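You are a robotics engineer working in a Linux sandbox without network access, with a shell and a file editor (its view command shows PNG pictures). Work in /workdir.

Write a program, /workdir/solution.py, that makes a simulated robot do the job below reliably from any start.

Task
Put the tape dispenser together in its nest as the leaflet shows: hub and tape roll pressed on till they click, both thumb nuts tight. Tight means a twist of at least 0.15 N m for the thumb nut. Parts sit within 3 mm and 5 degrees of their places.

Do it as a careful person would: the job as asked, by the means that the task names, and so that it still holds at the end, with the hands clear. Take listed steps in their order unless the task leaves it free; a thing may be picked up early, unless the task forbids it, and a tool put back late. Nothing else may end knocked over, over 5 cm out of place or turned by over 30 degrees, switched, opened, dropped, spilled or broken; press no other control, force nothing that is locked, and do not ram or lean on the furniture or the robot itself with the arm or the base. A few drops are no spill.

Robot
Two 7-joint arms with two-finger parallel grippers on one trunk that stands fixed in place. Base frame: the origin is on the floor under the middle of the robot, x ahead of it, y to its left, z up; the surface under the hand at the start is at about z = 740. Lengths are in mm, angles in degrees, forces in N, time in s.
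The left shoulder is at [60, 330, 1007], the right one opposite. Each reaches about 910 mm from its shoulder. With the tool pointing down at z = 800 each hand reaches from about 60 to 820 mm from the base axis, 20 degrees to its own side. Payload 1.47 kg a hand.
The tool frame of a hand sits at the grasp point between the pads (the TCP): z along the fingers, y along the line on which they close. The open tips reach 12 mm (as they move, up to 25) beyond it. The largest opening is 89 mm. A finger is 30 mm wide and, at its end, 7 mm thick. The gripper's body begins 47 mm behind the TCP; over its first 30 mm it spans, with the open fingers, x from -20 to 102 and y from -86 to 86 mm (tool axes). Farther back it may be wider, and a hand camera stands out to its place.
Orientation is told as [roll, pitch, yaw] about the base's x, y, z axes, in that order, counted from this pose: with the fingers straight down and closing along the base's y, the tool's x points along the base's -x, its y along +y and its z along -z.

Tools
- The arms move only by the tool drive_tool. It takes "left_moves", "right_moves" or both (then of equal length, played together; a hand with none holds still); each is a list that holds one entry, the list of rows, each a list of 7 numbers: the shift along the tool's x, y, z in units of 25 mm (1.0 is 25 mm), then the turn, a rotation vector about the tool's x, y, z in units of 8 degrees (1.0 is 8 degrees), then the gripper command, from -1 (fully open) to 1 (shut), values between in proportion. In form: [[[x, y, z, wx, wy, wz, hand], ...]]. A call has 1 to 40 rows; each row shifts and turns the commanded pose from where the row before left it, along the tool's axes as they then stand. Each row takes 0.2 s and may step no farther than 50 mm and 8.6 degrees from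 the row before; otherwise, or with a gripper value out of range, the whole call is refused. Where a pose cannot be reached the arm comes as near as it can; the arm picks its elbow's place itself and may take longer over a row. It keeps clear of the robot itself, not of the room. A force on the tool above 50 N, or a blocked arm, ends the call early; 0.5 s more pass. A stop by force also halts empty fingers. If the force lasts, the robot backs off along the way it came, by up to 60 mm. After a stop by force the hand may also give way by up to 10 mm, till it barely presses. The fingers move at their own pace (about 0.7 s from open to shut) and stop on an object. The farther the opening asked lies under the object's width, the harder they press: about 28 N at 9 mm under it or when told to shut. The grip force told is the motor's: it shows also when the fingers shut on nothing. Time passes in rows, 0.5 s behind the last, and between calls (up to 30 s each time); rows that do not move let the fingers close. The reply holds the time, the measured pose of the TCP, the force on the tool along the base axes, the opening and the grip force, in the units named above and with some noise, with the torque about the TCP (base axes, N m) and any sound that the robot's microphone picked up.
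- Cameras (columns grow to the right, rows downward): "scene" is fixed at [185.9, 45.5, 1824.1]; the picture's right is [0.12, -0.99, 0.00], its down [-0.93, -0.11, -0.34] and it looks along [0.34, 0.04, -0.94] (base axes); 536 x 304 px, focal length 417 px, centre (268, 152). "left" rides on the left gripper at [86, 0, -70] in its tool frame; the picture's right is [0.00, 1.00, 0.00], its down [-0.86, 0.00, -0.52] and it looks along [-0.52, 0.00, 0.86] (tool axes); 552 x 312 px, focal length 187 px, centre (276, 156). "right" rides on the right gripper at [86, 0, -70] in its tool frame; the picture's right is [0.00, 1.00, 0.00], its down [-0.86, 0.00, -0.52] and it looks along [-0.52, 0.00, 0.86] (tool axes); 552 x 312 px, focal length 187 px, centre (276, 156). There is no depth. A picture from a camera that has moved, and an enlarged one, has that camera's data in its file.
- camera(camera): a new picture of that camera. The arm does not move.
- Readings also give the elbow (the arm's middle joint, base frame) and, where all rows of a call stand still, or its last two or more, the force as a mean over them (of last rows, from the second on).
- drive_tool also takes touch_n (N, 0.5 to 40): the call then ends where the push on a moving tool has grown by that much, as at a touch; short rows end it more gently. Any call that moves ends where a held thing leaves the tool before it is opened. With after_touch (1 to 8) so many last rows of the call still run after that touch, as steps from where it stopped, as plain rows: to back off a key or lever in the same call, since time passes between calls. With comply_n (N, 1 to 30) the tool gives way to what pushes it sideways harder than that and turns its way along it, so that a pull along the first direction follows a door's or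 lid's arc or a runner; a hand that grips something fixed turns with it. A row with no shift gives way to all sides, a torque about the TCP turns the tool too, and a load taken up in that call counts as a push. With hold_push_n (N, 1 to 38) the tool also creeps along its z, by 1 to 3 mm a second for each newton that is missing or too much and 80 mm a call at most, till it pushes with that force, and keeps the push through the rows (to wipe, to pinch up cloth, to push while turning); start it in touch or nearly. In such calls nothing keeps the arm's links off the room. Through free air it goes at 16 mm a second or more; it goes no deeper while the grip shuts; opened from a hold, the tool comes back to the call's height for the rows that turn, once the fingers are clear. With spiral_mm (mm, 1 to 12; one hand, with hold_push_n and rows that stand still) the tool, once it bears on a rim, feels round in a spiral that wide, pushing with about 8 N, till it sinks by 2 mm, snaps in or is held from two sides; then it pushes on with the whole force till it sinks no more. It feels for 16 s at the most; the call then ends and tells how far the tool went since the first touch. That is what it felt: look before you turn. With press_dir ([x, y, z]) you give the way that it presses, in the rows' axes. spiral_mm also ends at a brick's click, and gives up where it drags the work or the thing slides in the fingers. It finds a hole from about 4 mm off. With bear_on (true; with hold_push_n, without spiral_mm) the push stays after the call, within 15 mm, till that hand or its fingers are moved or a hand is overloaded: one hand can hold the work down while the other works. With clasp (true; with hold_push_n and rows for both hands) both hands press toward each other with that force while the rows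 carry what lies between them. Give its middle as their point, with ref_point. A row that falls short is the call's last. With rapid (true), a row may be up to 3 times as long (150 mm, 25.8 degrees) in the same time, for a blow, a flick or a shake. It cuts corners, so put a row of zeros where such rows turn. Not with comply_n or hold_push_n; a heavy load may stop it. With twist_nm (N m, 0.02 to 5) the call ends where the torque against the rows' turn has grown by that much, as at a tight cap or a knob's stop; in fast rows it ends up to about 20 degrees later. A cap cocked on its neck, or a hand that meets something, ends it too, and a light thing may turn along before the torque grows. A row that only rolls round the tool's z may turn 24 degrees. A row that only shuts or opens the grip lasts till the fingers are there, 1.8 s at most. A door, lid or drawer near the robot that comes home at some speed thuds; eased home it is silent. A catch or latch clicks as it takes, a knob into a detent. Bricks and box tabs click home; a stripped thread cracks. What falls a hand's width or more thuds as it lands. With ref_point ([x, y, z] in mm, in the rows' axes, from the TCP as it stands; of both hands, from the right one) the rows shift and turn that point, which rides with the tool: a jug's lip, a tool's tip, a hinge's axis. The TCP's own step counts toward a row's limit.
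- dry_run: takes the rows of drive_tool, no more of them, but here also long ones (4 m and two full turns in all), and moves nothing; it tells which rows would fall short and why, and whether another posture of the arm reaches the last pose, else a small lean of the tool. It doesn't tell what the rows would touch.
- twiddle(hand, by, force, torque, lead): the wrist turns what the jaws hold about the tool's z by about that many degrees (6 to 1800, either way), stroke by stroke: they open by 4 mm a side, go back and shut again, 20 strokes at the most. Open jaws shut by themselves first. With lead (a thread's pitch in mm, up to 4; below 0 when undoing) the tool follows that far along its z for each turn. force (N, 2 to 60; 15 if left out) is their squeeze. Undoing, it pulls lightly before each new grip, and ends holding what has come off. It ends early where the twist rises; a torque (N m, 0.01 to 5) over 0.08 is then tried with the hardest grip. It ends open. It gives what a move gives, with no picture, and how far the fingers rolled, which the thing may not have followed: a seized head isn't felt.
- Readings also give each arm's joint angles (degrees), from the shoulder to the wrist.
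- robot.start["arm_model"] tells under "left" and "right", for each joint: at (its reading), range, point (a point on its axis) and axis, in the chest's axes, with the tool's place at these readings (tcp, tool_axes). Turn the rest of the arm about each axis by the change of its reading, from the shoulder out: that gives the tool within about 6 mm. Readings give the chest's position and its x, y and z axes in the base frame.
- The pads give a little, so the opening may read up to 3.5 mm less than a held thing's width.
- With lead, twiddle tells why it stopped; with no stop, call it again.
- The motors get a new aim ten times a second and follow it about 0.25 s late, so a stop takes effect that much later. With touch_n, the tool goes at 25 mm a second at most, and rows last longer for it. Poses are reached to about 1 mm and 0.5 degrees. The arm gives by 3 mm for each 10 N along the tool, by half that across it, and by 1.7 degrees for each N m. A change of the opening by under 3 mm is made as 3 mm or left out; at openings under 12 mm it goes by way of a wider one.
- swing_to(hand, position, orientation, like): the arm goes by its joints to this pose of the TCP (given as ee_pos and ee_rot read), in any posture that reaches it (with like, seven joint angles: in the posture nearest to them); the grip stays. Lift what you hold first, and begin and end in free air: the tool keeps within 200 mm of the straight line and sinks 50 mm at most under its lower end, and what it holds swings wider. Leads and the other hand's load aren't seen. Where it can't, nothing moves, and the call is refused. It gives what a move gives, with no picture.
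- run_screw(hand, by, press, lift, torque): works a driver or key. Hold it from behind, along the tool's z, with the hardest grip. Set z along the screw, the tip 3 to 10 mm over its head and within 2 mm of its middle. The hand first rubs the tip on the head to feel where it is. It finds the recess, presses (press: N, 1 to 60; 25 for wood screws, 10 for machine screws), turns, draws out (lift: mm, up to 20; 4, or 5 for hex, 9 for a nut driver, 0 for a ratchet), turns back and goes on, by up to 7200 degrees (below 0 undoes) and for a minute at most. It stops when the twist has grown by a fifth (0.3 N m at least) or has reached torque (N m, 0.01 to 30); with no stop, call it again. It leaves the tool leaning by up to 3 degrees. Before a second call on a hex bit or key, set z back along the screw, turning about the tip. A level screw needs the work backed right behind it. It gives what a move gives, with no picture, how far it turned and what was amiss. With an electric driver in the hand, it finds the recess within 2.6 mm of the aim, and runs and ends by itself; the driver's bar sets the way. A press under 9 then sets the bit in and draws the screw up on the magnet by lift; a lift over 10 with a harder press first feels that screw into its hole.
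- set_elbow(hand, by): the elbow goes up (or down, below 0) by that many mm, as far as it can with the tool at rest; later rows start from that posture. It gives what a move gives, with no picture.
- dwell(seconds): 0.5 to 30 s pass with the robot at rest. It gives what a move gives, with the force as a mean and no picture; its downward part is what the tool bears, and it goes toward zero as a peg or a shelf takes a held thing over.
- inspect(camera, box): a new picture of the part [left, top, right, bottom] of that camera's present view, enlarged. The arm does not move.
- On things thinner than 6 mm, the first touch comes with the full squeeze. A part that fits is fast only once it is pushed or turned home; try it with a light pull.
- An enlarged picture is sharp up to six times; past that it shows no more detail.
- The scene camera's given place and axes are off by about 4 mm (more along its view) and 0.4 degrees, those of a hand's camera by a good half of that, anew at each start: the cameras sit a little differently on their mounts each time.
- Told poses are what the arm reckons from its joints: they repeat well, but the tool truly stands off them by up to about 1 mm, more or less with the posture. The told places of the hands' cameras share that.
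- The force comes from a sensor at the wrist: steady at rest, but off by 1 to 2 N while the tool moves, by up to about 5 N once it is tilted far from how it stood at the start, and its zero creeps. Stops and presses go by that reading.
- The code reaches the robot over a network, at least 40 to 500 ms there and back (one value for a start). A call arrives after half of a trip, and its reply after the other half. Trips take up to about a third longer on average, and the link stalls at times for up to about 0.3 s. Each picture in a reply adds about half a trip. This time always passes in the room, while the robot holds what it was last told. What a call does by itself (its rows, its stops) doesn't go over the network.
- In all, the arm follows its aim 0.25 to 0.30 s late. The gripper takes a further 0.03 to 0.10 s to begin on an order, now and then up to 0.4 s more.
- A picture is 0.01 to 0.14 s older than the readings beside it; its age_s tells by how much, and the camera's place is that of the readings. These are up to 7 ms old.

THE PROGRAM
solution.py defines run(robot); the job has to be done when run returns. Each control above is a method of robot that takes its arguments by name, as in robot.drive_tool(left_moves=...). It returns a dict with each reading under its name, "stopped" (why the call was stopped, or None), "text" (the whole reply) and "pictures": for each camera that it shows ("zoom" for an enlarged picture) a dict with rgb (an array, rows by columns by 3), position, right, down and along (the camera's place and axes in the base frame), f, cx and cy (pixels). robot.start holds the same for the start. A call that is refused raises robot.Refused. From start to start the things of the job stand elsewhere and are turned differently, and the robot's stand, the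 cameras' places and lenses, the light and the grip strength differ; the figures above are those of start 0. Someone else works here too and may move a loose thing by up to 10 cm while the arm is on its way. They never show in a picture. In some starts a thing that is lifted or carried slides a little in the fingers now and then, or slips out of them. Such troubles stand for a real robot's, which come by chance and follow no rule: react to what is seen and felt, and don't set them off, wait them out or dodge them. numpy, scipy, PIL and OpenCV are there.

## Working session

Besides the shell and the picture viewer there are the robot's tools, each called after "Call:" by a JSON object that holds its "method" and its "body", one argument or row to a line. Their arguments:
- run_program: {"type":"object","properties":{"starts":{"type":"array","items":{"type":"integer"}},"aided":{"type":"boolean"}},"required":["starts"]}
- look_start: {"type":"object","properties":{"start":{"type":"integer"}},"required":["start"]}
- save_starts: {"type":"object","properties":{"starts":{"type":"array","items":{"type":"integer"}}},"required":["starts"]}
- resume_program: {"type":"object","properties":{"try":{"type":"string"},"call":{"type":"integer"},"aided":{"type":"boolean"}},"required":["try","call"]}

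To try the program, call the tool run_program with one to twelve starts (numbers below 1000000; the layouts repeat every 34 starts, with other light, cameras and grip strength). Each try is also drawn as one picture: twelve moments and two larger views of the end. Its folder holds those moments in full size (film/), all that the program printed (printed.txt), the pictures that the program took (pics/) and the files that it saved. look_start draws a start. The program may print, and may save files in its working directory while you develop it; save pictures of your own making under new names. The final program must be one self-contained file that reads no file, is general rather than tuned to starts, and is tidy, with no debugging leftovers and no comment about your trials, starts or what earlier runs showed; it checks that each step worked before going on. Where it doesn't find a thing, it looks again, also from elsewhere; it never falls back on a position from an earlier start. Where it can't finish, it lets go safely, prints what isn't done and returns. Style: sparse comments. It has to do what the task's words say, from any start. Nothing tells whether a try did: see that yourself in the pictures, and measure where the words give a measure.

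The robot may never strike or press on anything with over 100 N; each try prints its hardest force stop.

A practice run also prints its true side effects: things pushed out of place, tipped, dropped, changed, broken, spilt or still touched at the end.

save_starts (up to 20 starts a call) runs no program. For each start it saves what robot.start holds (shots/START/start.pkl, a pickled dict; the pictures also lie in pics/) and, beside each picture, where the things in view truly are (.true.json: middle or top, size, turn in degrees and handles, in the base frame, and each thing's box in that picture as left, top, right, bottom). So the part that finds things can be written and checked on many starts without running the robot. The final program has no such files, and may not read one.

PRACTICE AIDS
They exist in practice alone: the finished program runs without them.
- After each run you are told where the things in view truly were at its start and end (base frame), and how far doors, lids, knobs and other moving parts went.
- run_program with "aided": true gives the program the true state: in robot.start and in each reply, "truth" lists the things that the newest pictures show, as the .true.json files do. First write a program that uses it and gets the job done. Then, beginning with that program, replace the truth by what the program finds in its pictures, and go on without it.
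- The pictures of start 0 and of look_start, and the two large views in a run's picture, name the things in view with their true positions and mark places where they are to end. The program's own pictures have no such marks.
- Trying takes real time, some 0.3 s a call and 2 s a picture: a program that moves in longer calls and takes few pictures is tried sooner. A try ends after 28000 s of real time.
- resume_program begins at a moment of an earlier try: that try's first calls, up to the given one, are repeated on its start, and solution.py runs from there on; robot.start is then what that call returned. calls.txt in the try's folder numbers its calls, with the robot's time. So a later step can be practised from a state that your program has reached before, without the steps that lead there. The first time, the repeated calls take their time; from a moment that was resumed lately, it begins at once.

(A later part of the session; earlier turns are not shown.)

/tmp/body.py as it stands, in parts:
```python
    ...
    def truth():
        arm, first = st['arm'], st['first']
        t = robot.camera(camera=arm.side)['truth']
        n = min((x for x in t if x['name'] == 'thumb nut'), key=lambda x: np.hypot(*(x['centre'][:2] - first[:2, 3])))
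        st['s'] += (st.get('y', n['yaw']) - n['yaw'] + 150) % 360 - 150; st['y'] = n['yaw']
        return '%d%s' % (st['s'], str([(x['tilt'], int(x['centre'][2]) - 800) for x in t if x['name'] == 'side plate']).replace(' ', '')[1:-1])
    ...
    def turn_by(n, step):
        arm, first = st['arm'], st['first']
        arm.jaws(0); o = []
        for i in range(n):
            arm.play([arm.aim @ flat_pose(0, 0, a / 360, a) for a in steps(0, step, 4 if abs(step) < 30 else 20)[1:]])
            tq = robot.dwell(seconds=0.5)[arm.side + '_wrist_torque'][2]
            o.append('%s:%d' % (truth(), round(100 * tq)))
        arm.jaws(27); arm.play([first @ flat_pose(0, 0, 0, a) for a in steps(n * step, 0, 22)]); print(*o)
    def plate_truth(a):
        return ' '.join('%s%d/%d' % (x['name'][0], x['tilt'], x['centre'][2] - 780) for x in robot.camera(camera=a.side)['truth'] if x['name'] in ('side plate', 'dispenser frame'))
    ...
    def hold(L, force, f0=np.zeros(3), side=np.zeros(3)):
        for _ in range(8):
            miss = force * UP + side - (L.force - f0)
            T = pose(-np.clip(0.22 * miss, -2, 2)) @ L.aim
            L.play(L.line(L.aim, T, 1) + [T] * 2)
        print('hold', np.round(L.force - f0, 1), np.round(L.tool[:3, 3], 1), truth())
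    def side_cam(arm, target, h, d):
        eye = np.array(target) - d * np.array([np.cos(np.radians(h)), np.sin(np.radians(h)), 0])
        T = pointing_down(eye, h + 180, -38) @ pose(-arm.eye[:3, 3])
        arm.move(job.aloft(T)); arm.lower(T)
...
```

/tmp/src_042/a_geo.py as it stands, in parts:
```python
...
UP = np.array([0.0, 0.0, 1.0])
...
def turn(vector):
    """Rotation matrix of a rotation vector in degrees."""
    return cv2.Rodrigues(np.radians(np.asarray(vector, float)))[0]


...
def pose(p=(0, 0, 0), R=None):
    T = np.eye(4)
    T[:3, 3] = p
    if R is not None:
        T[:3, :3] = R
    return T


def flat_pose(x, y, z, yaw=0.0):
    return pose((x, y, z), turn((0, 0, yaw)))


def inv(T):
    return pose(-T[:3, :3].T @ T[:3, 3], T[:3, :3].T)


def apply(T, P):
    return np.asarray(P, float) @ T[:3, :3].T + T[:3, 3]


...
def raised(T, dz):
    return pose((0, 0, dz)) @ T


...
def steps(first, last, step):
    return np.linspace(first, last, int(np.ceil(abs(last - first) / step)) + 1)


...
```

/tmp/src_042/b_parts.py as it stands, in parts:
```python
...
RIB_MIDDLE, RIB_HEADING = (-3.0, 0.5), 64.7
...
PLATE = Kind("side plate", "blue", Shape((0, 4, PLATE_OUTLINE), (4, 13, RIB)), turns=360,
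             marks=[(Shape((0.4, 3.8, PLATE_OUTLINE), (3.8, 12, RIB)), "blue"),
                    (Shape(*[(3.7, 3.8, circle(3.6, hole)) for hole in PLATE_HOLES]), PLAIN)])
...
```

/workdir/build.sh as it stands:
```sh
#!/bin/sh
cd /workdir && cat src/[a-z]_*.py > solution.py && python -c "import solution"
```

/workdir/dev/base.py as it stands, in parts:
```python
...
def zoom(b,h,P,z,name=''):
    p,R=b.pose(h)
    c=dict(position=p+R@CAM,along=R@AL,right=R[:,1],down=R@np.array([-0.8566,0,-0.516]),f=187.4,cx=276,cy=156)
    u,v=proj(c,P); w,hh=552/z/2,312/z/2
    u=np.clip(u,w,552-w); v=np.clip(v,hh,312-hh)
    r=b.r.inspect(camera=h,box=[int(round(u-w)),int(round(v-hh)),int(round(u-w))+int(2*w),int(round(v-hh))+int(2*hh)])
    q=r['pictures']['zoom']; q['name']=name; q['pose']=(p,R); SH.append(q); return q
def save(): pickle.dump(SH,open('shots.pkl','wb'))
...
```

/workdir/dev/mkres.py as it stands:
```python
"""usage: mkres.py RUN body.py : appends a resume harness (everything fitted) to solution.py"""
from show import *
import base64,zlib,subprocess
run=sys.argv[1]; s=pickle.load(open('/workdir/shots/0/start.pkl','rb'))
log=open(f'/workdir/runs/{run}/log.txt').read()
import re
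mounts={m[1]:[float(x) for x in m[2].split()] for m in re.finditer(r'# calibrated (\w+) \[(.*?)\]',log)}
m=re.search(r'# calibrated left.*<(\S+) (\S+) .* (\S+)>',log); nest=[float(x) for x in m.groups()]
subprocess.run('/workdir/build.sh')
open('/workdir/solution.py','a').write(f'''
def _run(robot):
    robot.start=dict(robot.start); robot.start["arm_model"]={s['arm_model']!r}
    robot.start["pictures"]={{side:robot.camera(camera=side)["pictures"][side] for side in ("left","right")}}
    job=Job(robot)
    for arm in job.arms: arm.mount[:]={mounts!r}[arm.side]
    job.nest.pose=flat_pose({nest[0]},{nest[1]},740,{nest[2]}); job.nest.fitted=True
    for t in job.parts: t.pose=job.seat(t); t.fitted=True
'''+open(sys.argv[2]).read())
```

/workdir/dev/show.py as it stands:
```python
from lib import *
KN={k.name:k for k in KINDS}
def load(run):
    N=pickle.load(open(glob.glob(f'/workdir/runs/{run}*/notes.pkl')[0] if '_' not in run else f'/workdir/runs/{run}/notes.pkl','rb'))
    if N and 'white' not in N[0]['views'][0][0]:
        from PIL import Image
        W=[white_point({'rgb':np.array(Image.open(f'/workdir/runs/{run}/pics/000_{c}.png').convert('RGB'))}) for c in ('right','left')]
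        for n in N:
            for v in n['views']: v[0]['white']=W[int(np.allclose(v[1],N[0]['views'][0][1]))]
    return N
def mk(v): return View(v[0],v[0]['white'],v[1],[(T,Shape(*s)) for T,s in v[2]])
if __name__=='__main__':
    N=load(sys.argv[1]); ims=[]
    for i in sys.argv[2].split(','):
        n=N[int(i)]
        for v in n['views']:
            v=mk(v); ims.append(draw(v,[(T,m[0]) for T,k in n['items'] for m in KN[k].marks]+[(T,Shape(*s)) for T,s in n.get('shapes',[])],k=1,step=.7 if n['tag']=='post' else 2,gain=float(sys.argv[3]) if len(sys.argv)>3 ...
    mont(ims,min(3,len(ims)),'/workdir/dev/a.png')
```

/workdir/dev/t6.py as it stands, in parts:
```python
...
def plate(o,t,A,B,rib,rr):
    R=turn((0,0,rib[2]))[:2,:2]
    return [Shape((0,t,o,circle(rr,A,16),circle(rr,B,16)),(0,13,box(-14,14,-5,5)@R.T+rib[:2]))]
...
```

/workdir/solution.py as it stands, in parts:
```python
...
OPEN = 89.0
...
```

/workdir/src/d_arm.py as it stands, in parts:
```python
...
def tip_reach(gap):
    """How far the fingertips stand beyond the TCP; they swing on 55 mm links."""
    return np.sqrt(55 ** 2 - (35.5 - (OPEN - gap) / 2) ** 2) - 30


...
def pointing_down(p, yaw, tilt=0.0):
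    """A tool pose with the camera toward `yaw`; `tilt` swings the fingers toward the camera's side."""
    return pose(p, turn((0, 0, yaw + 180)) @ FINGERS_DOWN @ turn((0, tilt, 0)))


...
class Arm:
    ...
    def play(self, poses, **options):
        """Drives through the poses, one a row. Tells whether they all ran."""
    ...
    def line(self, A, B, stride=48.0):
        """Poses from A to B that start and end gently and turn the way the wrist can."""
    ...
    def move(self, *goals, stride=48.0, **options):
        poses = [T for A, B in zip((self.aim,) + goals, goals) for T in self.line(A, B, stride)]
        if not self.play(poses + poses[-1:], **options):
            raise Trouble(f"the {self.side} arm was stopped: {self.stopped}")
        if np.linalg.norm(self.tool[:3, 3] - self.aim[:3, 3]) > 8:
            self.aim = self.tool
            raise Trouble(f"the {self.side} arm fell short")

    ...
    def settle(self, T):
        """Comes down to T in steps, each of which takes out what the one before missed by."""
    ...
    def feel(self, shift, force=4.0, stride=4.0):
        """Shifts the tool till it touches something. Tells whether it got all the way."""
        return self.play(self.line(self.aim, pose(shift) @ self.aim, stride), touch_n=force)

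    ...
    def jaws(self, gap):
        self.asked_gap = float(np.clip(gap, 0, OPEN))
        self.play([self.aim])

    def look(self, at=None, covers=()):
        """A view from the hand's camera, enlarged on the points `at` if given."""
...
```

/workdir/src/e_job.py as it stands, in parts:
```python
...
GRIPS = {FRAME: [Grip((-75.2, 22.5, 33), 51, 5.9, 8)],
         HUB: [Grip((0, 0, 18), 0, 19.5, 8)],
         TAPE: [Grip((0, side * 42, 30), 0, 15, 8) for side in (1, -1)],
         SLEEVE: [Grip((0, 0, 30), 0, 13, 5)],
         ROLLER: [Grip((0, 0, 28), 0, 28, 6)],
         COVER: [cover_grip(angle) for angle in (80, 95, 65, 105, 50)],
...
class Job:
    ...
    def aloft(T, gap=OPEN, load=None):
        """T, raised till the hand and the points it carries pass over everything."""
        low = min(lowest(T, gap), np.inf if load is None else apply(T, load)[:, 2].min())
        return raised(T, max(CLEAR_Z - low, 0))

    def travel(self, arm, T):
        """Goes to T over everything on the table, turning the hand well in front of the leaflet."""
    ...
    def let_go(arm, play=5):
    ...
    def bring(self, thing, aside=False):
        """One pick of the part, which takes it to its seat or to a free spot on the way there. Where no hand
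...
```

```bash
cd /workdir/dev; sed -n '295p;341p;380p' ../runs/042_start180/log.txt | cut -c1-100
cat > head_z.py <<'EOF'
    L, R = job.arms
    def loose(t, x, y, yaw=0): t.pose = flat_pose(x, y, 740, yaw); t.fitted = False
    def put(t):
        while not t.fitted: job.bring(t)
    def run_down(arm, nut, yaw, to=1990):
        job.let_go(arm)
        T = pointing_down(apply(nut.pose, (4 + tip_reach(27)) * UP), yaw)
        job.travel(arm, job.aloft(T)); arm.asked_gap = 29; arm.settle(raised(T, 20)); arm.feel(-14 * UP)
        st.clear(); st.update(s=0, arm=arm, first=T); truth()
        while st['s'] < to - 5:
            a = min(140, to - st['s']); f0 = arm.force
            arm.jaws(0); arm.play([arm.aim @ flat_pose(0, 0, b / 360, b) for b in steps(0, a, 23)]); truth()
            T = st['first'] = pose(0.1 * np.clip(arm.force - f0, -3, 3) * (1, 1, 0)) @ T
            arm.jaws(27); arm.play([raised(T, max(6 - st['s'] / 360, 0)) @ flat_pose(0, 0, 0, b) for b in steps(a, 0, 22)])
            arm.aim = raised(arm.aim, 0.5 * (arm.tool - arm.aim)[2, 3])
EOF
cat head_y.py head_z.py - > /tmp/body.py <<'EOF'
    loose(job.plate, 364, -199, 56); loose(A, 598, -257); loose(B, 748, -318)
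    put(B); run_down(R, B, 65)
    turn_by(1, 120); turn_by(6, 10); turn_by(6, 10)
EOF
python mkres.py 042_start180 /tmp/body.py
```

```text
213 inspect camera=left box=[208 115 337 188] -> t=None  | 
244 inspect camera=right box=[170 31 363 140] -> t=None  | 
271 inspect camera=right box=[154 84 395 220] -> t=None  | 
```

Call:
{"method": "resume_program", "body": {
  "try": "042_start180",
  "call": 244,
  "aided": true
}}

```text
start 180: the program ran to its end; ended at 551 s after 158 calls; force stops 0; side effects: none; picture: runs/091_start180/film.png
truly, at the start (base frame, mm): dispenser frame middle [416.0, 262.0, 776.0], turned -143.0 degrees; guide sleeve middle [556.0, 239.0, 765.0], turned 126.0 degrees; rubber roller middle [731.0, 214.0, 765.0], turned -168.0 degrees; palm cover middle [726.0, 89.0, 765.0], turned 161.0 degrees; side plate middle [364.0, -199.0, 746.0], turned 56.0 degrees; roll hub middle [495.0, -119.0, 759.0], turned 26.0 degrees; spare tape roll middle [584.0, -340.0, 764.0], turned 0.0 degrees; thumb nut middle [748.0, -318.0, 746.0], turned 178.0 degrees; thumb nut middle [598.0, -257.0, 746.0], turned -106.0 degrees
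truly, at the end (base frame, mm): dispenser frame middle [593.0, 41.0, 788.0], turned -91.0 degrees; guide sleeve middle [546.0, 69.0, 783.0], turned 111.0 degrees; rubber roller middle [558.0, 94.0, 783.0], turned 101.0 degrees; palm cover middle [626.0, 14.0, 783.0], turned -94.0 degrees; side plate middle [364.0, -199.0, 746.0], turned 56.0 degrees; roll hub middle [590.0, 15.0, 777.0], turned 39.0 degrees; spare tape roll middle [590.0, 15.0, 784.0], turned 29.0 degrees; thumb nut middle [631.0, 57.0, 819.0], turned -153.0 degrees; plate rest middle [710.0, -130.0, 747.0], turned -90.0 degrees; dispenser leaflet middle [906.0, 19.0, 873.0], turned -90.0 degrees
2110(0,-54):0
2120(0,-54):0 2130(0,-54):1 2140(0,-54):6 2150(0,-54):11 2160(0,-54):15 2161(0,-54):35
2161(0,-54):25 2161(0,-54):11 2161(0,-54):28 2161(0,-54):22 2161(0,-54):12 2161(0,-54):36
```

```bash
cd /workdir/dev; tail -26 ../runs/088_start180/solution.py; cat two2.py
```

```text
            T = pose(-np.clip(0.22 * miss, -2, 2)) @ L.aim
            L.play(L.line(L.aim, T, 1) + [T] * 2)
        print('hold', np.round(L.force - f0, 1), np.round(L.tool[:3, 3], 1), truth())
    def side_cam(arm, target, h, d):
        eye = np.array(target) - d * np.array([np.cos(np.radians(h)), np.sin(np.radians(h)), 0])
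        T = pointing_down(eye, h + 180, -38) @ pose(-arm.eye[:3, 3])
        arm.move(job.aloft(T)); arm.lower(T)
    L, R = job.arms
    R.asked_gap = 27
    first = raised(R.tool, 3); R.move(first)
    st.update(s=2016, arm=R, first=first); truth()
    turn_by(1, 90); b = st['s']; job.let_go(R)
    g, tilt = GRIPS[PLATE][0], -56
    low = 15 * np.sin(np.radians(tilt))
    T = job.plate.pose @ raised(pointing_down(g.point, g.along + 180, tilt) @ pose((low, 0, -tip_reach(12))), abs(low) - low ** 2 / 15)
    job.travel(R, job.aloft(T)); R.asked_gap = 22; R.settle(raised(T, 16)); print(R.feel(-16 * UP)); f0 = R.force; R.jaws(0); print(R.gap)
    P = apply(T, HP)
    rooms = {r: clearance(pointing_down(first[:3, 3], r), 27, P) for r in range(-150, 100, 5)}
    best = max(range(-120, 70, 5), key=lambda r: min(rooms[r + d] for d in (-15, 0, 15)))
    print(best, [round(rooms[best + d]) for d in (-15, 0, 15)])
    first = pointing_down(first[:3, 3], best + 15); side = pose((25, -12, 0))
    L.move(pointing_down((520, 400, 1060), -20), pointing_down((700, 280, 1000), -40), side @ raised(first, 120), side @ raised(first, 35))
    L.asked_gap = 29; L.settle(raised(first, 16)); print(L.feel(-16 * UP), L.tool[:3, 3])
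    st.clear(); st.update(s=b, arm=L, first=first); print(truth())
    hold(R, -1.5, f0)
    for _ in range(5): turn_by(3, 10)
from two import *
HP=hand_points(0)
def finger_pose(p,yaw,lean_dir,tilt):
    R=turn(tilt*np.cross(UP,turn(lean_dir*UP)[:,0]))@pointing_down((0,0,0),yaw)[:3,:3]
    c=np.array([(x,y,tip_reach(0)) for x in(-15,15) for y in(-7,7)])@R.T
    low=c[c[:,2]<c[:,2].min()+0.1].mean(0)
    return pose(p-low,R)
if __name__=='__main__':
  for nest in ((595,40,-90),(595,-60,-90),(595,140,-90),(645,90,-90),(645,-10,-90),(595,40,0),(595,-60,0),(595,140,0),(645,90,0)):
    job=Job(R); job.nest.pose=flat_pose(*nest[:2],740,nest[2]); job.nest.fitted=True
    for t in job.parts: t.pose=job.seat(t); t.fitted=True
    job.leaflet = apply(flat_pose(nest[0] + 215, nest[1], 740, 0), LEAFLET)
    B=job.parts[-1]; plate=job.plate
    pts=job.obstacles(plate,plate.middle); p=apply(job.frame.pose,(-91,-6,61))
    print(nest)
    for k,arm in enumerate(job.arms):
        one=job.arms[1-k]; out=[]
        for d,yaw,tilt in product((140,160,180,200,220,240,260),(0,90,180,270),(15,25,35,45)):
            T=finger_pose(p,nest[2]+d+yaw,nest[2]+d,tilt)
            if not arm.reaches(T) or clearance(T,0,pts)<2: continue
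            P=apply(T,HP[::3])
            free=[r for r in range(-135,136,15) if clearance(pointing_down(apply(B.pose,(4+tip_reach(27))*UP),heading(B.middle-one.shoulder)+r),27,P)>15]
            if free: out.append((len(free),d,yaw,tilt,int(arm.roll(T))))
        print('  ',arm.side,sorted(out,key=lambda o:o[3]/2-o[0])[:7])
```

```bash
cd /workdir/dev; cat >> head_z.py <<'EOF'
    def two_hands(first, b, tilt=-56):
        g = GRIPS[PLATE][0]
        low = 15 * np.sin(np.radians(tilt))
        T = job.plate.pose @ raised(pointing_down(g.point, g.along + 180, tilt) @ pose((low, 0, -tip_reach(12))), abs(low) - low ** 2 / 15)
        job.travel(R, job.aloft(T)); R.asked_gap = 22; R.settle(raised(T, 16)); R.feel(-16 * UP); f0 = R.force; R.jaws(0)
        first = pointing_down(first[:3, 3], -20); side = pose((25, -12, 0))
        L.move(pointing_down((520, 400, 1060), -20), pointing_down((700, 280, 1000), -40), side @ raised(first, 120), side @ raised(first, 35))
        L.asked_gap = 29; L.settle(raised(first, 16)); L.feel(-16 * UP)
        st.clear(); st.update(s=b, arm=L, first=first); print(truth())
        return f0
EOF
cat head_y.py head_z.py - > /tmp/body.py <<'EOF'
    R.asked_gap = 27
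    first = pointing_down(R.tool[:3, 3] + 3 * UP, 65); R.move(first)
    st.update(s=1990, arm=R, first=first); truth()
    turn_by(1, -90); turn_by(1, -90); turn_by(1, -90); b = st['s']; job.let_go(R)
    f0 = two_hands(first, b)
    hold(R, -1.5, f0)
    for _ in range(16): turn_by(2, 15)
EOF
python mkres.py 042_start180 /tmp/body.py
```

```text
(no output)
```

Call:
{"method": "resume_program", "body": {
  "try": "048_start180",
  "call": 380,
  "aided": true
}}

```text
start 180: the program ran to its end; ended at 754 s after 191 calls; force stops 0; side effects: td plate is still touched; picture: runs/092_start180/film.png
truly, at the start (base frame, mm): dispenser frame middle [416.0, 262.0, 776.0], turned -143.0 degrees; guide sleeve middle [556.0, 239.0, 765.0], turned 126.0 degrees; rubber roller middle [731.0, 214.0, 765.0], turned -168.0 degrees; palm cover middle [726.0, 89.0, 765.0], turned 161.0 degrees; side plate middle [364.0, -199.0, 746.0], turned 56.0 degrees; roll hub middle [495.0, -119.0, 759.0], turned 26.0 degrees; spare tape roll middle [584.0, -340.0, 764.0], turned 0.0 degrees; thumb nut middle [748.0, -318.0, 746.0], turned 178.0 degrees; thumb nut middle [598.0, -257.0, 746.0], turned -106.0 degrees
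truly, at the end (base frame, mm): dispenser frame middle [593.0, 41.0, 789.0], turned -91.0 degrees; guide sleeve middle [545.0, 70.0, 783.0], turned 110.0 degrees; rubber roller middle [557.0, 94.0, 783.0], turned 102.0 degrees; palm cover middle [625.0, 15.0, 783.0], turned -94.0 degrees; side plate middle [595.0, 81.0, 817.0], turned -91.0 degrees; roll hub middle [590.0, 15.0, 777.0], turned 39.0 degrees; spare tape roll middle [590.0, 15.0, 784.0], turned 29.0 degrees; thumb nut middle [631.0, 58.0, 819.0], turned -99.0 degrees; plate rest middle [710.0, -130.0, 747.0], turned -90.0 degrees; dispenser leaflet middle [906.0, 19.0, 873.0], turned -90.0 degrees
1900(1,16):2
1810(1,16):3
1720(1,16):3
1720(1,16)
hold [ 0.2  0.1 -1.2] [582.9  89.4 842.3] 1720(1,17)
1735(1,17):-2 1750(1,17):-2
1765(1,17):-3 1780(1,17):-2
1795(1,17):-2 1810(1,17):-2
1825(1,17):-2 1840(1,17):-2
1855(1,17):1 1870(1,17):-2
1885(1,17):-4 1900(1,17):-2
1915(1,17):-2 1930(1,17):0
1945(1,17):-2 1960(1,17):-3
1975(1,17):-2 1989(1,17):-1
2005(1,17):-2 2020(1,17):-2
2035(1,17):-1 2050(1,17):0
2065(1,17):-3 2080(1,17):-1
2095(1,17):-1 2110(1,17):-2
2125(1,17):0 2140(2,17):2
2155(2,17):1 2168(2,17):5
2183(2,17):4 2197(3,17):4
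```

```bash
cd /workdir/dev; cat head_y.py head_z.py - > /tmp/body.py <<'EOF'
    L.asked_gap = 27; R.asked_gap = 0
    st.update(s=2197, arm=L, first=L.tool); truth()
    F = job.plate.pose @ flat_pose(*RIB_MIDDLE, 0, RIB_HEADING); G = R.aim
    def go(*m):
        T = F @ pose(m[:3], turn(m[3:])) @ inv(F) @ G
        R.play(R.line(R.aim, T, 1) + [T] * 2)
        r = robot.dwell(seconds=0.5)
        print(m, np.round(R.force @ F[:3, :3], 1), np.round(np.array(r['right_wrist_torque']) @ F[:3, :3], 2), plate_truth(L), end=' ')
    for m in ((0, 0, -1, 0, 0, 0), (0, 0, -2, -2, 0, 0), (0, 0, -3, -4, 0, 0), (0, 0, -5, -4, 0, 0), (0, 0, -5, -6, 0, 0)):
        go(*m); turn_by(3, 6)
    go(0, 0, -1, 0, 0, 0); turn_by(5, -3)
EOF
python mkres.py 042_start180 /tmp/body.py; tail -1 ../runs/092_start180/calls.txt | cut -c1-100
```

```text
571 754.5 s drive_tool
```

Call:
{"method": "resume_program", "body": {
  "try": "092_start180",
  "call": 571,
  "aided": true
}}

```text
start 180: the program ran to its end; ended at 839 s after 99 calls; force stops 0; side effects: td plate is still touched; picture: runs/093_start180/film.png
truly, at the start (base frame, mm): dispenser frame middle [416.0, 262.0, 776.0], turned -143.0 degrees; guide sleeve middle [556.0, 239.0, 765.0], turned 126.0 degrees; rubber roller middle [731.0, 214.0, 765.0], turned -168.0 degrees; palm cover middle [726.0, 89.0, 765.0], turned 161.0 degrees; side plate middle [364.0, -199.0, 746.0], turned 56.0 degrees; roll hub middle [495.0, -119.0, 759.0], turned 26.0 degrees; spare tape roll middle [584.0, -340.0, 764.0], turned 0.0 degrees; thumb nut middle [748.0, -318.0, 746.0], turned 178.0 degrees; thumb nut middle [598.0, -257.0, 746.0], turned -106.0 degrees
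truly, at the end (base frame, mm): dispenser frame middle [594.0, 41.0, 790.0], turned -90.0 degrees; guide sleeve middle [545.0, 68.0, 786.0], turned 114.0 degrees; rubber roller middle [557.0, 93.0, 786.0], turned 105.0 degrees; palm cover middle [626.0, 15.0, 784.0], turned -93.0 degrees; side plate middle [595.0, 81.0, 820.0], turned -90.0 degrees; roll hub middle [591.0, 15.0, 778.0], turned 40.0 degrees; spare tape roll middle [591.0, 15.0, 785.0], turned 30.0 degrees; thumb nut middle [631.0, 58.0, 820.0], turned -139.0 degrees; plate rest middle [710.0, -130.0, 747.0], turned -90.0 degrees; dispenser leaflet middle [906.0, 19.0, 873.0], turned -90.0 degrees
(0, 0, -1, 0, 0, 0) [-0.9 -0.9  1.9] [ 0.2  -0.21  0.  ] d0/9 s3/37 2203(3,17):4 2209(3,17):4 2214(3,17):5
(0, 0, -2, -2, 0, 0) [-0.1 -0.   2.9] [ 0.29 -0.19  0.05] d1/10 s2/37 2219(3,17):7 2225(3,17):7 2231(3,17):8
(0, 0, -3, -4, 0, 0) [ 0.4 -0.1  4.8] [ 0.32 -0.19  0.02] d1/9 s3/37 2232(3,17):7 2234(3,17):9 2240(3,17):11
(0, 0, -5, -4, 0, 0) [-1.1 -2.4  7.8] [ 0.15 -0.23  0.06] d0/9 s3/37 2240(3,17):9 2241(3,17):8 2242(3,17):8
(0, 0, -5, -6, 0, 0) [-0.5 -1.6  8.2] [ 0.28 -0.22  0.07] d1/9 s3/37 2242(4,17):0 2242(4,17):-1 2242(3,17):1
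(0, 0, -1, 0, 0, 0) [-1.2 -1.2 -3.1] [ 0.02 -0.04  0.04] d1/10 s4/39 2240(4,19):-3 2239(4,19):-5 2239(4,19):-3 2238(4,19):-6 2237(4,19):-7
```

```bash
cd /workdir/dev; cat head_y.py head_z.py - > /tmp/body.py <<'EOF'
    job.let_go(R)
    for h in (250, 290, 325):
        try:
            side_cam(L, (557, 93, 811), h, 190); L.look(np.array([(557, 93, 812.)])); L.look(np.array([(557, 93, 812.), (631, 58, 812), (545, 100, 800), (645, 55, 825)]))
        except Trouble as e: print(h, e)
        L.move(job.aloft(L.aim))
EOF
python mkres.py 042_start180 /tmp/body.py
```

```text
(no output)
```

Call:
{"method": "resume_program", "body": {
  "try": "042_start180",
  "call": 561,
  "aided": true
}}

```text
start 180: the program ran to its end; ended at 830 s after 18 calls; force stops 0; side effects: none; picture: runs/094_start180/film.png
truly, at the start (base frame, mm): dispenser frame middle [416.0, 262.0, 776.0], turned -143.0 degrees; guide sleeve middle [556.0, 239.0, 765.0], turned 126.0 degrees; rubber roller middle [731.0, 214.0, 765.0], turned -168.0 degrees; palm cover middle [726.0, 89.0, 765.0], turned 161.0 degrees; side plate middle [364.0, -199.0, 746.0], turned 56.0 degrees; roll hub middle [495.0, -119.0, 759.0], turned 26.0 degrees; spare tape roll middle [584.0, -340.0, 764.0], turned 0.0 degrees; thumb nut middle [748.0, -318.0, 746.0], turned 178.0 degrees; thumb nut middle [598.0, -257.0, 746.0], turned -106.0 degrees
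truly, at the end (base frame, mm): dispenser frame middle [593.0, 41.0, 788.0], turned -91.0 degrees; guide sleeve middle [546.0, 69.0, 783.0], turned 112.0 degrees; rubber roller middle [558.0, 94.0, 783.0], turned 101.0 degrees; palm cover middle [625.0, 14.0, 783.0], turned -94.0 degrees; side plate middle [594.0, 81.0, 816.0], turned -91.0 degrees; roll hub middle [590.0, 15.0, 777.0], turned 39.0 degrees; spare tape roll middle [590.0, 15.0, 784.0], turned 29.0 degrees; thumb nut middle [631.0, 58.0, 819.0], turned 21.0 degrees; thumb nut middle [558.0, 94.0, 818.0], turned -132.0 degrees; plate rest middle [710.0, -130.0, 747.0], turned -90.0 degrees; dispenser leaflet middle [906.0, 19.0, 873.0], turned -90.0 degrees
```

```bash
cd /workdir/dev; cat > sv.py <<'EOF'
import glob,sys,numpy as np
from PIL import Image
n=int(sys.argv[2])
fs=sorted(glob.glob(f'/workdir/runs/{sys.argv[1]}*/pics/*zoom.png'))[-n:]
ims=[np.array(Image.open(f).convert('RGB').rotate(180).resize((828,468),Image.BICUBIC)) for f in fs]
while len(ims)%2: ims.append(0*ims[0])
a=np.vstack([np.hstack(ims[i:i+2]) for i in range(0,len(ims),2)])/255.
Image.fromarray((a**0.7*255).astype('uint8')).save('/workdir/dev/a.png')
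EOF
python sv.py 094 6
```

```text
(no output)
```

View /workdir/dev/a.png

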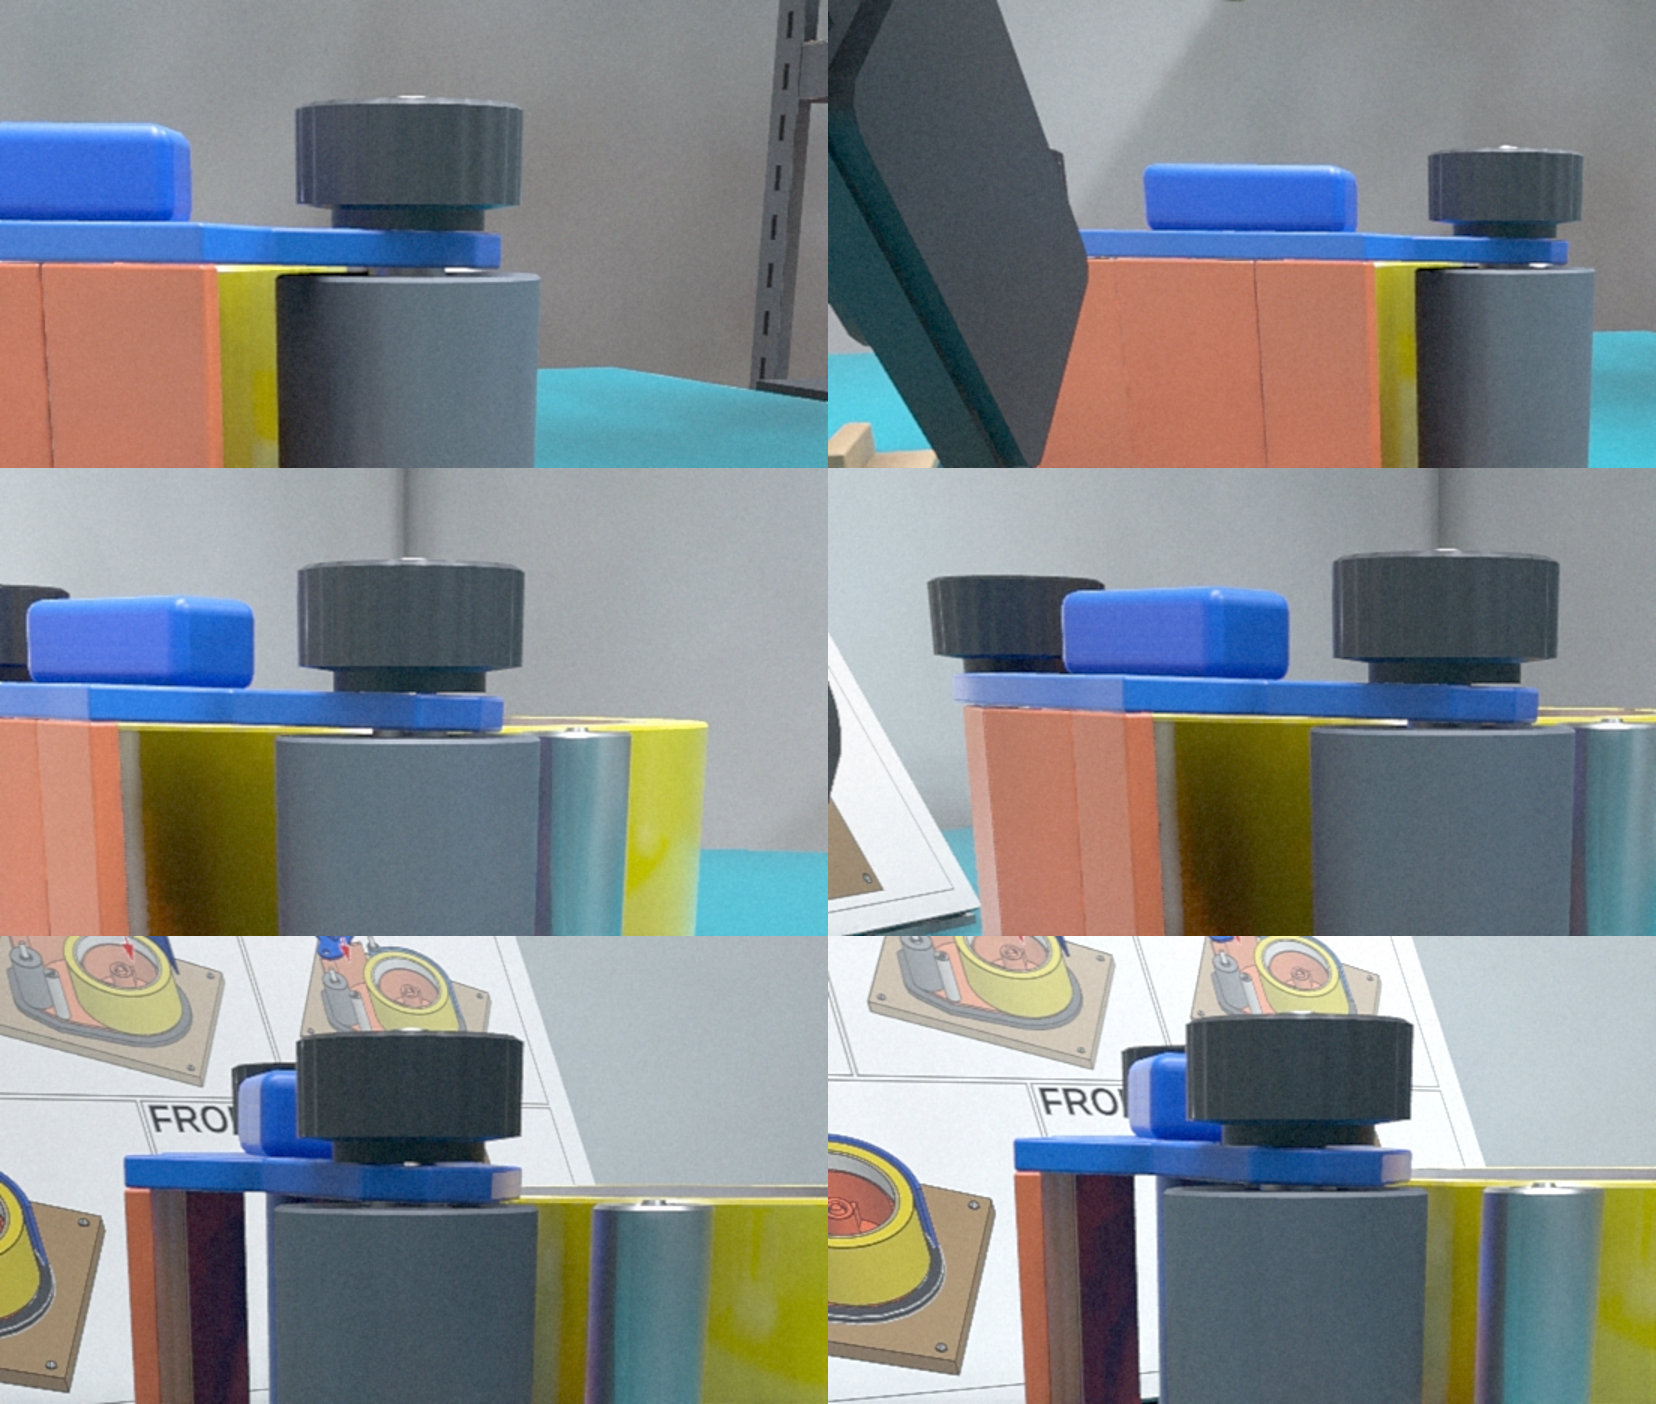

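```bash
cd /workdir/dev; cat head_y.py head_z.py - > /tmp/body.py <<'EOF'
    job.let_go(R)
    for p, h, d in (((557, 93, 809), 290, 170), ((557, 93, 809), 325, 170), ((631, 58, 809), 250, 200), ((631, 58, 809), 275, 200)):
        try:
            side_cam(L, p, h, d); L.look(np.array([p]) + (0, 0, 4.))
        except Trouble as e: print(h, e)
        L.move(job.aloft(L.aim))
EOF
python mkres.py 042_start180 /tmp/body.py; tail -1 ../runs/091_start180/calls.txt
```

```text
402 551.4 s drive_tool
```

Call:
{"method": "resume_program", "body": {
  "try": "091_start180",
  "call": 402,
  "aided": true
}}

```text
start 180: the program ran to its end; ended at 582 s after 18 calls; force stops 0; side effects: none; picture: runs/095_start180/film.png
truly, at the start (base frame, mm): dispenser frame middle [416.0, 262.0, 776.0], turned -143.0 degrees; guide sleeve middle [556.0, 239.0, 765.0], turned 126.0 degrees; rubber roller middle [731.0, 214.0, 765.0], turned -168.0 degrees; palm cover middle [726.0, 89.0, 765.0], turned 161.0 degrees; side plate middle [364.0, -199.0, 746.0], turned 56.0 degrees; roll hub middle [495.0, -119.0, 759.0], turned 26.0 degrees; spare tape roll middle [584.0, -340.0, 764.0], turned 0.0 degrees; thumb nut middle [748.0, -318.0, 746.0], turned 178.0 degrees; thumb nut middle [598.0, -257.0, 746.0], turned -106.0 degrees
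truly, at the end (base frame, mm): dispenser frame middle [593.0, 41.0, 788.0], turned -91.0 degrees; guide sleeve middle [546.0, 69.0, 783.0], turned 111.0 degrees; rubber roller middle [558.0, 94.0, 783.0], turned 101.0 degrees; palm cover middle [626.0, 14.0, 783.0], turned -94.0 degrees; side plate middle [364.0, -199.0, 746.0], turned 56.0 degrees; roll hub middle [590.0, 15.0, 777.0], turned 39.0 degrees; spare tape roll middle [590.0, 15.0, 784.0], turned 29.0 degrees; thumb nut middle [631.0, 57.0, 819.0], turned -153.0 degrees; thumb nut middle [598.0, -257.0, 746.0], turned -106.0 degrees; plate rest middle [710.0, -130.0, 747.0], turned -90.0 degrees; dispenser leaflet middle [906.0, 19.0, 873.0], turned -90.0 degrees
250 the left arm was stopped: stopped in row 2 (left hand): the force on the tool changed by as much as was asked (hand on the other arm); the commanded pose now lies on the row's line, as far along as the tool got
```

```bash
cd /workdir/dev; python sv.py 095 4
```

```text
(no output)
```

View /workdir/dev/a.png

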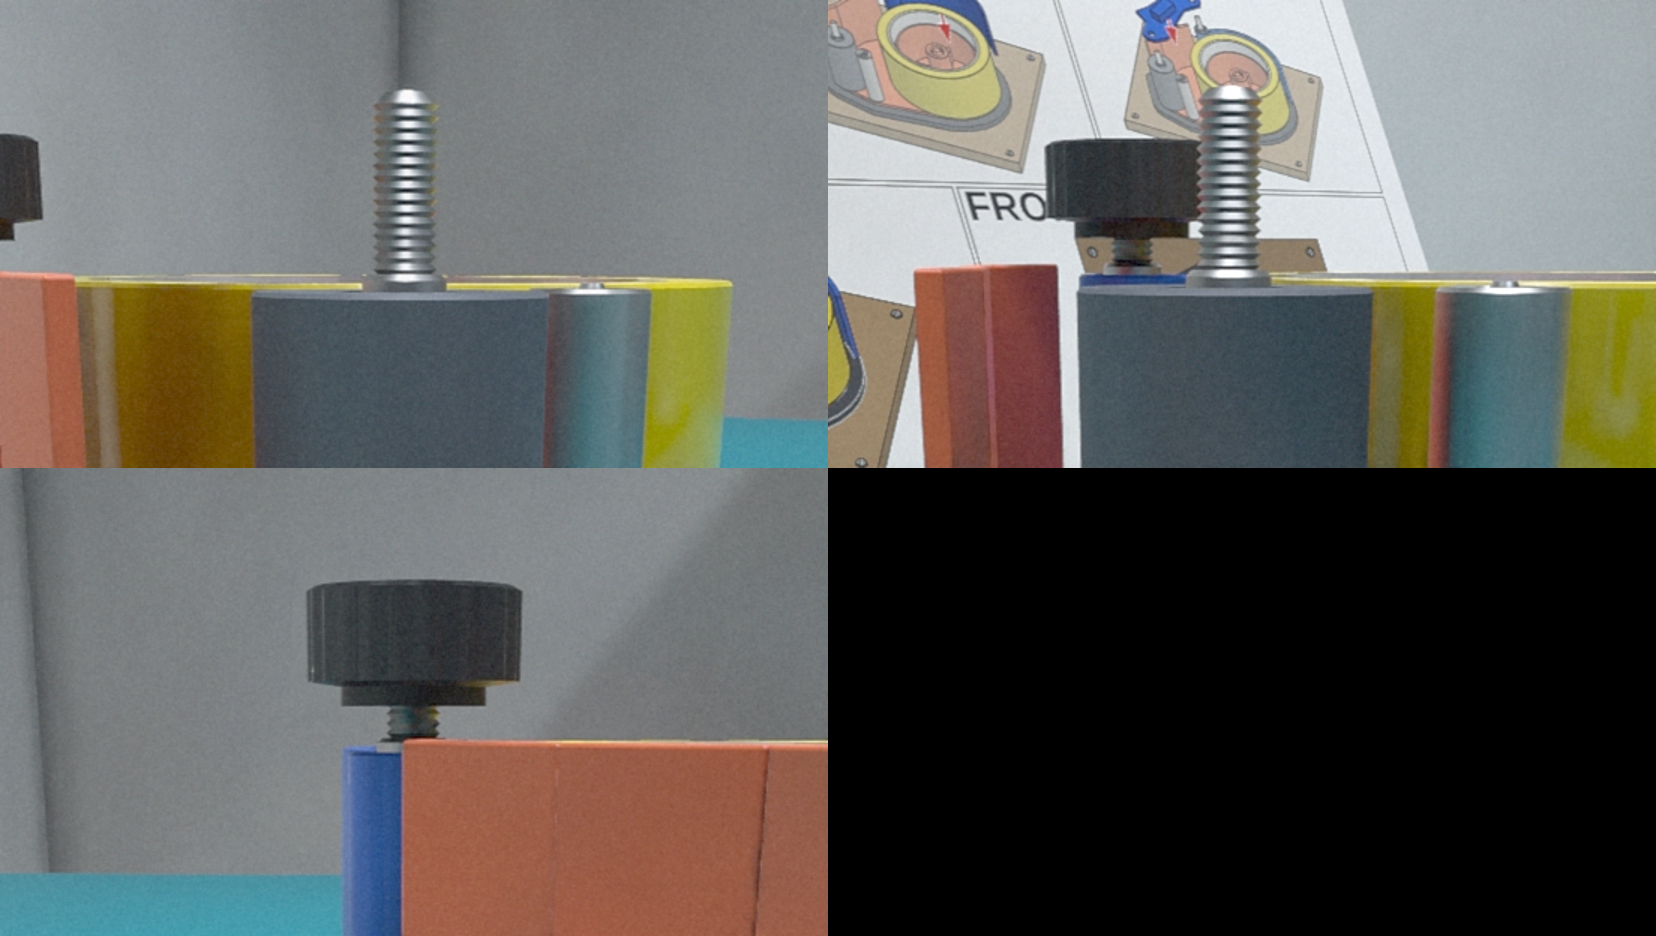

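```bash
cd /workdir/dev; tail -12 ../runs/083_start180/solution.py; cat head_y.py head_z.py - > /tmp/body.py <<'EOF'
    L.asked_gap = 0; R.asked_gap = 27
    first = R.tool
    st.update(s=2116, arm=R, first=first); truth()
    def snap():
        s = dict(st)
        R.move(raised(first, 30), pose((0, -120, 60)) @ first); R.jaws(OPEN)
        side_cam(R, (631, 58, 811), 75, 260); R.look(np.array([(628, 60, 814.)]))
        R.move(job.aloft(R.aim)); R.asked_gap = 29; R.move(pose((0, -120, 60)) @ first, raised(first, 30)); R.settle(raised(first, 16)); R.feel(-16 * UP)
    hold(L, 12); snap()
    for _ in range(3):
        for _ in range(2): turn_by(2, 16)
        snap()
    L.move(raised(L.aim, 12)); print(truth()); snap()
EOF
python mkres.py 042_start180 /tmp/body.py
```

```text
        return pose(p - c[c[:, 2] < c[:, 2].min() + 0.1].mean(0), R)
    def hold(L, force, f0=np.zeros(3), side=np.zeros(3)):
        for _ in range(8):
            miss = force * UP + side - (L.force - f0)
            T = pose(-np.clip(0.22 * miss, -2, 2)) @ L.aim
            L.play(L.line(L.aim, T, 1) + [T] * 2)
        print('hold', np.round(L.force - f0, 1), np.round(L.tool[:3, 3], 1), truth())
    L, R = job.arms
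    R.asked_gap = 27; L.asked_gap = 0
    st.update(s=2116, arm=R, first=R.tool.copy()); truth(); T = L.tool
    hold(L, 25)
    for _ in range(7): turn_by(2, 20)
```

Call:
{"method": "resume_program", "body": {
  "try": "080_start180",
  "call": 579,
  "aided": true
}}

```text
start 180: the program ran to its end; ended at 1005 s after 128 calls; force stops 0; side effects: none; picture: runs/096_start180/film.png
truly, at the start (base frame, mm): dispenser frame middle [416.0, 262.0, 776.0], turned -143.0 degrees; guide sleeve middle [556.0, 239.0, 765.0], turned 126.0 degrees; rubber roller middle [731.0, 214.0, 765.0], turned -168.0 degrees; palm cover middle [726.0, 89.0, 765.0], turned 161.0 degrees; side plate middle [364.0, -199.0, 746.0], turned 56.0 degrees; roll hub middle [495.0, -119.0, 759.0], turned 26.0 degrees; spare tape roll middle [584.0, -340.0, 764.0], turned 0.0 degrees; thumb nut middle [748.0, -318.0, 746.0], turned 178.0 degrees; thumb nut middle [598.0, -257.0, 746.0], turned -106.0 degrees
truly, at the end (base frame, mm): dispenser frame middle [593.0, 41.0, 788.0], turned -90.0 degrees; guide sleeve middle [545.0, 69.0, 783.0], turned 113.0 degrees; rubber roller middle [557.0, 94.0, 783.0], turned 101.0 degrees; palm cover middle [626.0, 15.0, 783.0], turned -93.0 degrees; side plate middle [593.0, 81.0, 815.0], turned -90.0 degrees; roll hub middle [589.0, 15.0, 777.0], turned 40.0 degrees; spare tape roll middle [589.0, 15.0, 784.0], turned 30.0 degrees; thumb nut middle [630.0, 58.0, 819.0], turned 91.0 degrees; thumb nut middle [557.0, 94.0, 819.0], turned -131.0 degrees; plate rest middle [710.0, -130.0, 747.0], turned -90.0 degrees; dispenser leaflet middle [906.0, 19.0, 873.0], turned -90.0 degrees
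hold [-0.7  0.4 11.1] [582.5 111.4 840.4] 2116(1,15)
2132(1,15):-1 2148(1,15):0
2164(2,15):-2 2180(2,15):-2
2196(2,15):1 2211(2,15):2
2228(2,15):5 2244(2,15):4
2260(2,15):1 2275(2,15):2
2292(2,15):4 2308(2,15):4
2306(5,15)
```

```bash
cd /workdir/dev; python strip.py 096 5
```

```text
(no output)
```

View /workdir/dev/a.png

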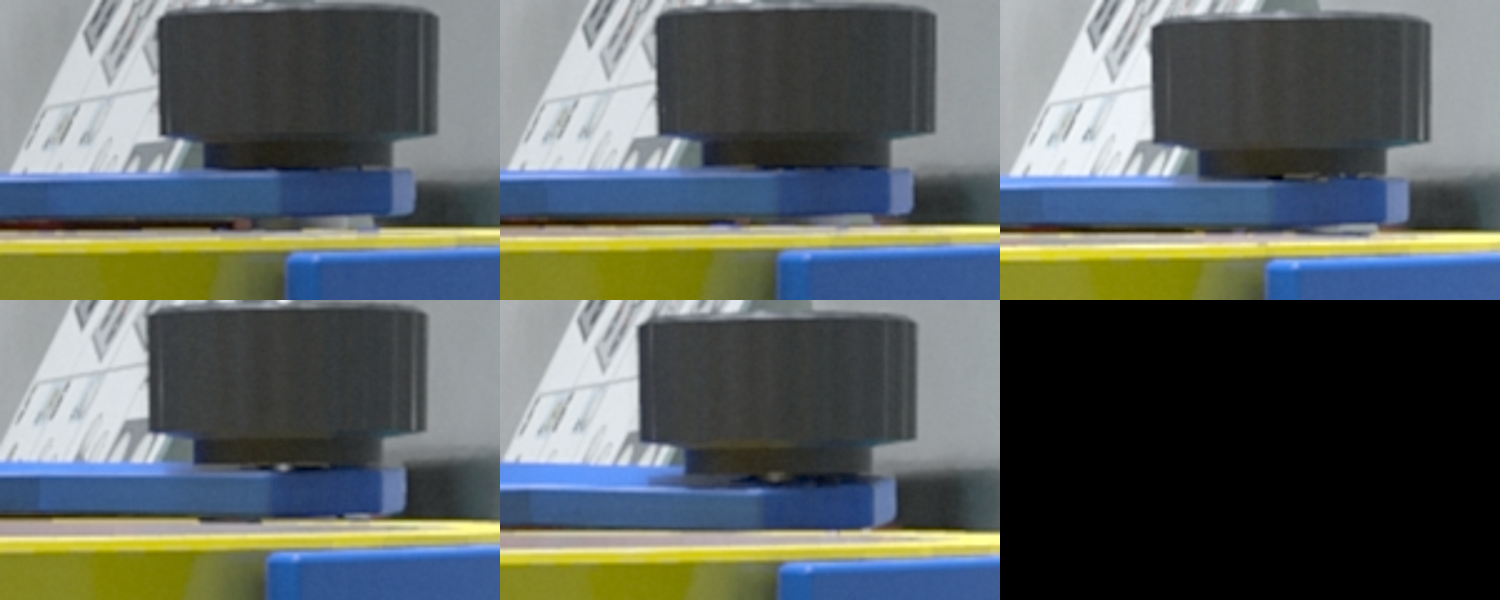

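```bash
cd /workdir/dev; tail -24 ../runs/080_start180/solution.py; sed -i 's/(-91,-6,61)/(-77,22,61)/; s/(140,160,180,200,220,240,260)/(120,140,160,180,200,220)/; s/(15,25,35,45)/(15,25,35,45,55)/' two2.py; python two2.py 2>&1 | head -16
```

```text
        R = turn(tilt * np.cross(UP, turn(lean_dir * UP)[:, 0])) @ pointing_down((0, 0, 0), yaw)[:3, :3]
        c = np.array([(x, y, tip_reach(0)) for x in (-15, 15) for y in (-7, 7)]) @ R.T
        return pose(p - c[c[:, 2] < c[:, 2].min() + 0.1].mean(0), R)
    L, R = job.arms
    first = raised(R.tool, 3)
    R.asked_gap = 27; R.move(first)
    st.update(s=2016, arm=R, first=first); truth()
    turn_by(1, 100)
    T = finger_pose(apply(job.frame.pose, (-90, -6, 61)), 100, 100, 45)
    P = apply(T, HP)
    rooms = {r: clearance(pointing_down(first[:3, 3], r), 27, P) for r in range(-100, 150, 10)}
    best = max(range(-80, 130, 10), key=lambda r: min(rooms[r + d] for d in (-20, 0, 20)))
    print(best, [round(rooms[best + d]) for d in (-20, 0, 20)], L.reaches(T))
    st['first'] = pointing_down(first[:3, 3], best + 20); R.move(st['first'])
    L.jaws(0); back = pose(60 * turn(100 * UP)[:, 0] + 20 * UP) @ T
    L.move(raised(back, 100), back); L.settle(raised(T, 6)); f0 = L.force
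    print(L.feel(-12 * UP, 3, 1.5), np.round(L.tool[:3, 3] - T[:3, 3], 1))
    for _ in range(3):
        L.play(L.line(L.aim, raised(L.aim, -0.3 * (8 - (L.force - f0)[2])), 1) + [raised(L.aim, -0.3 * (8 - (L.force - f0)[2]))] * 2)
        print(np.round(L.force - f0, 1), np.round(L.tool[:3, 3] - T[:3, 3], 1), truth())
    for _ in range(4): turn_by(5, 8)
    print(np.round(np.array(robot.dwell(seconds=0.5)['left_contact_force']) - f0, 1))
    L.move(raised(T, 10), back)
    turn_by(6, 6); turn_by(8, -3)
(595, 40, -90)
   left []
   right []
(595, -60, -90)
   left []
   right []
(595, 140, -90)
   left []
   right []
(645, 90, -90)
   left []
   right []
(645, -10, -90)
   left []
   right []
(595, 40, 0)
```

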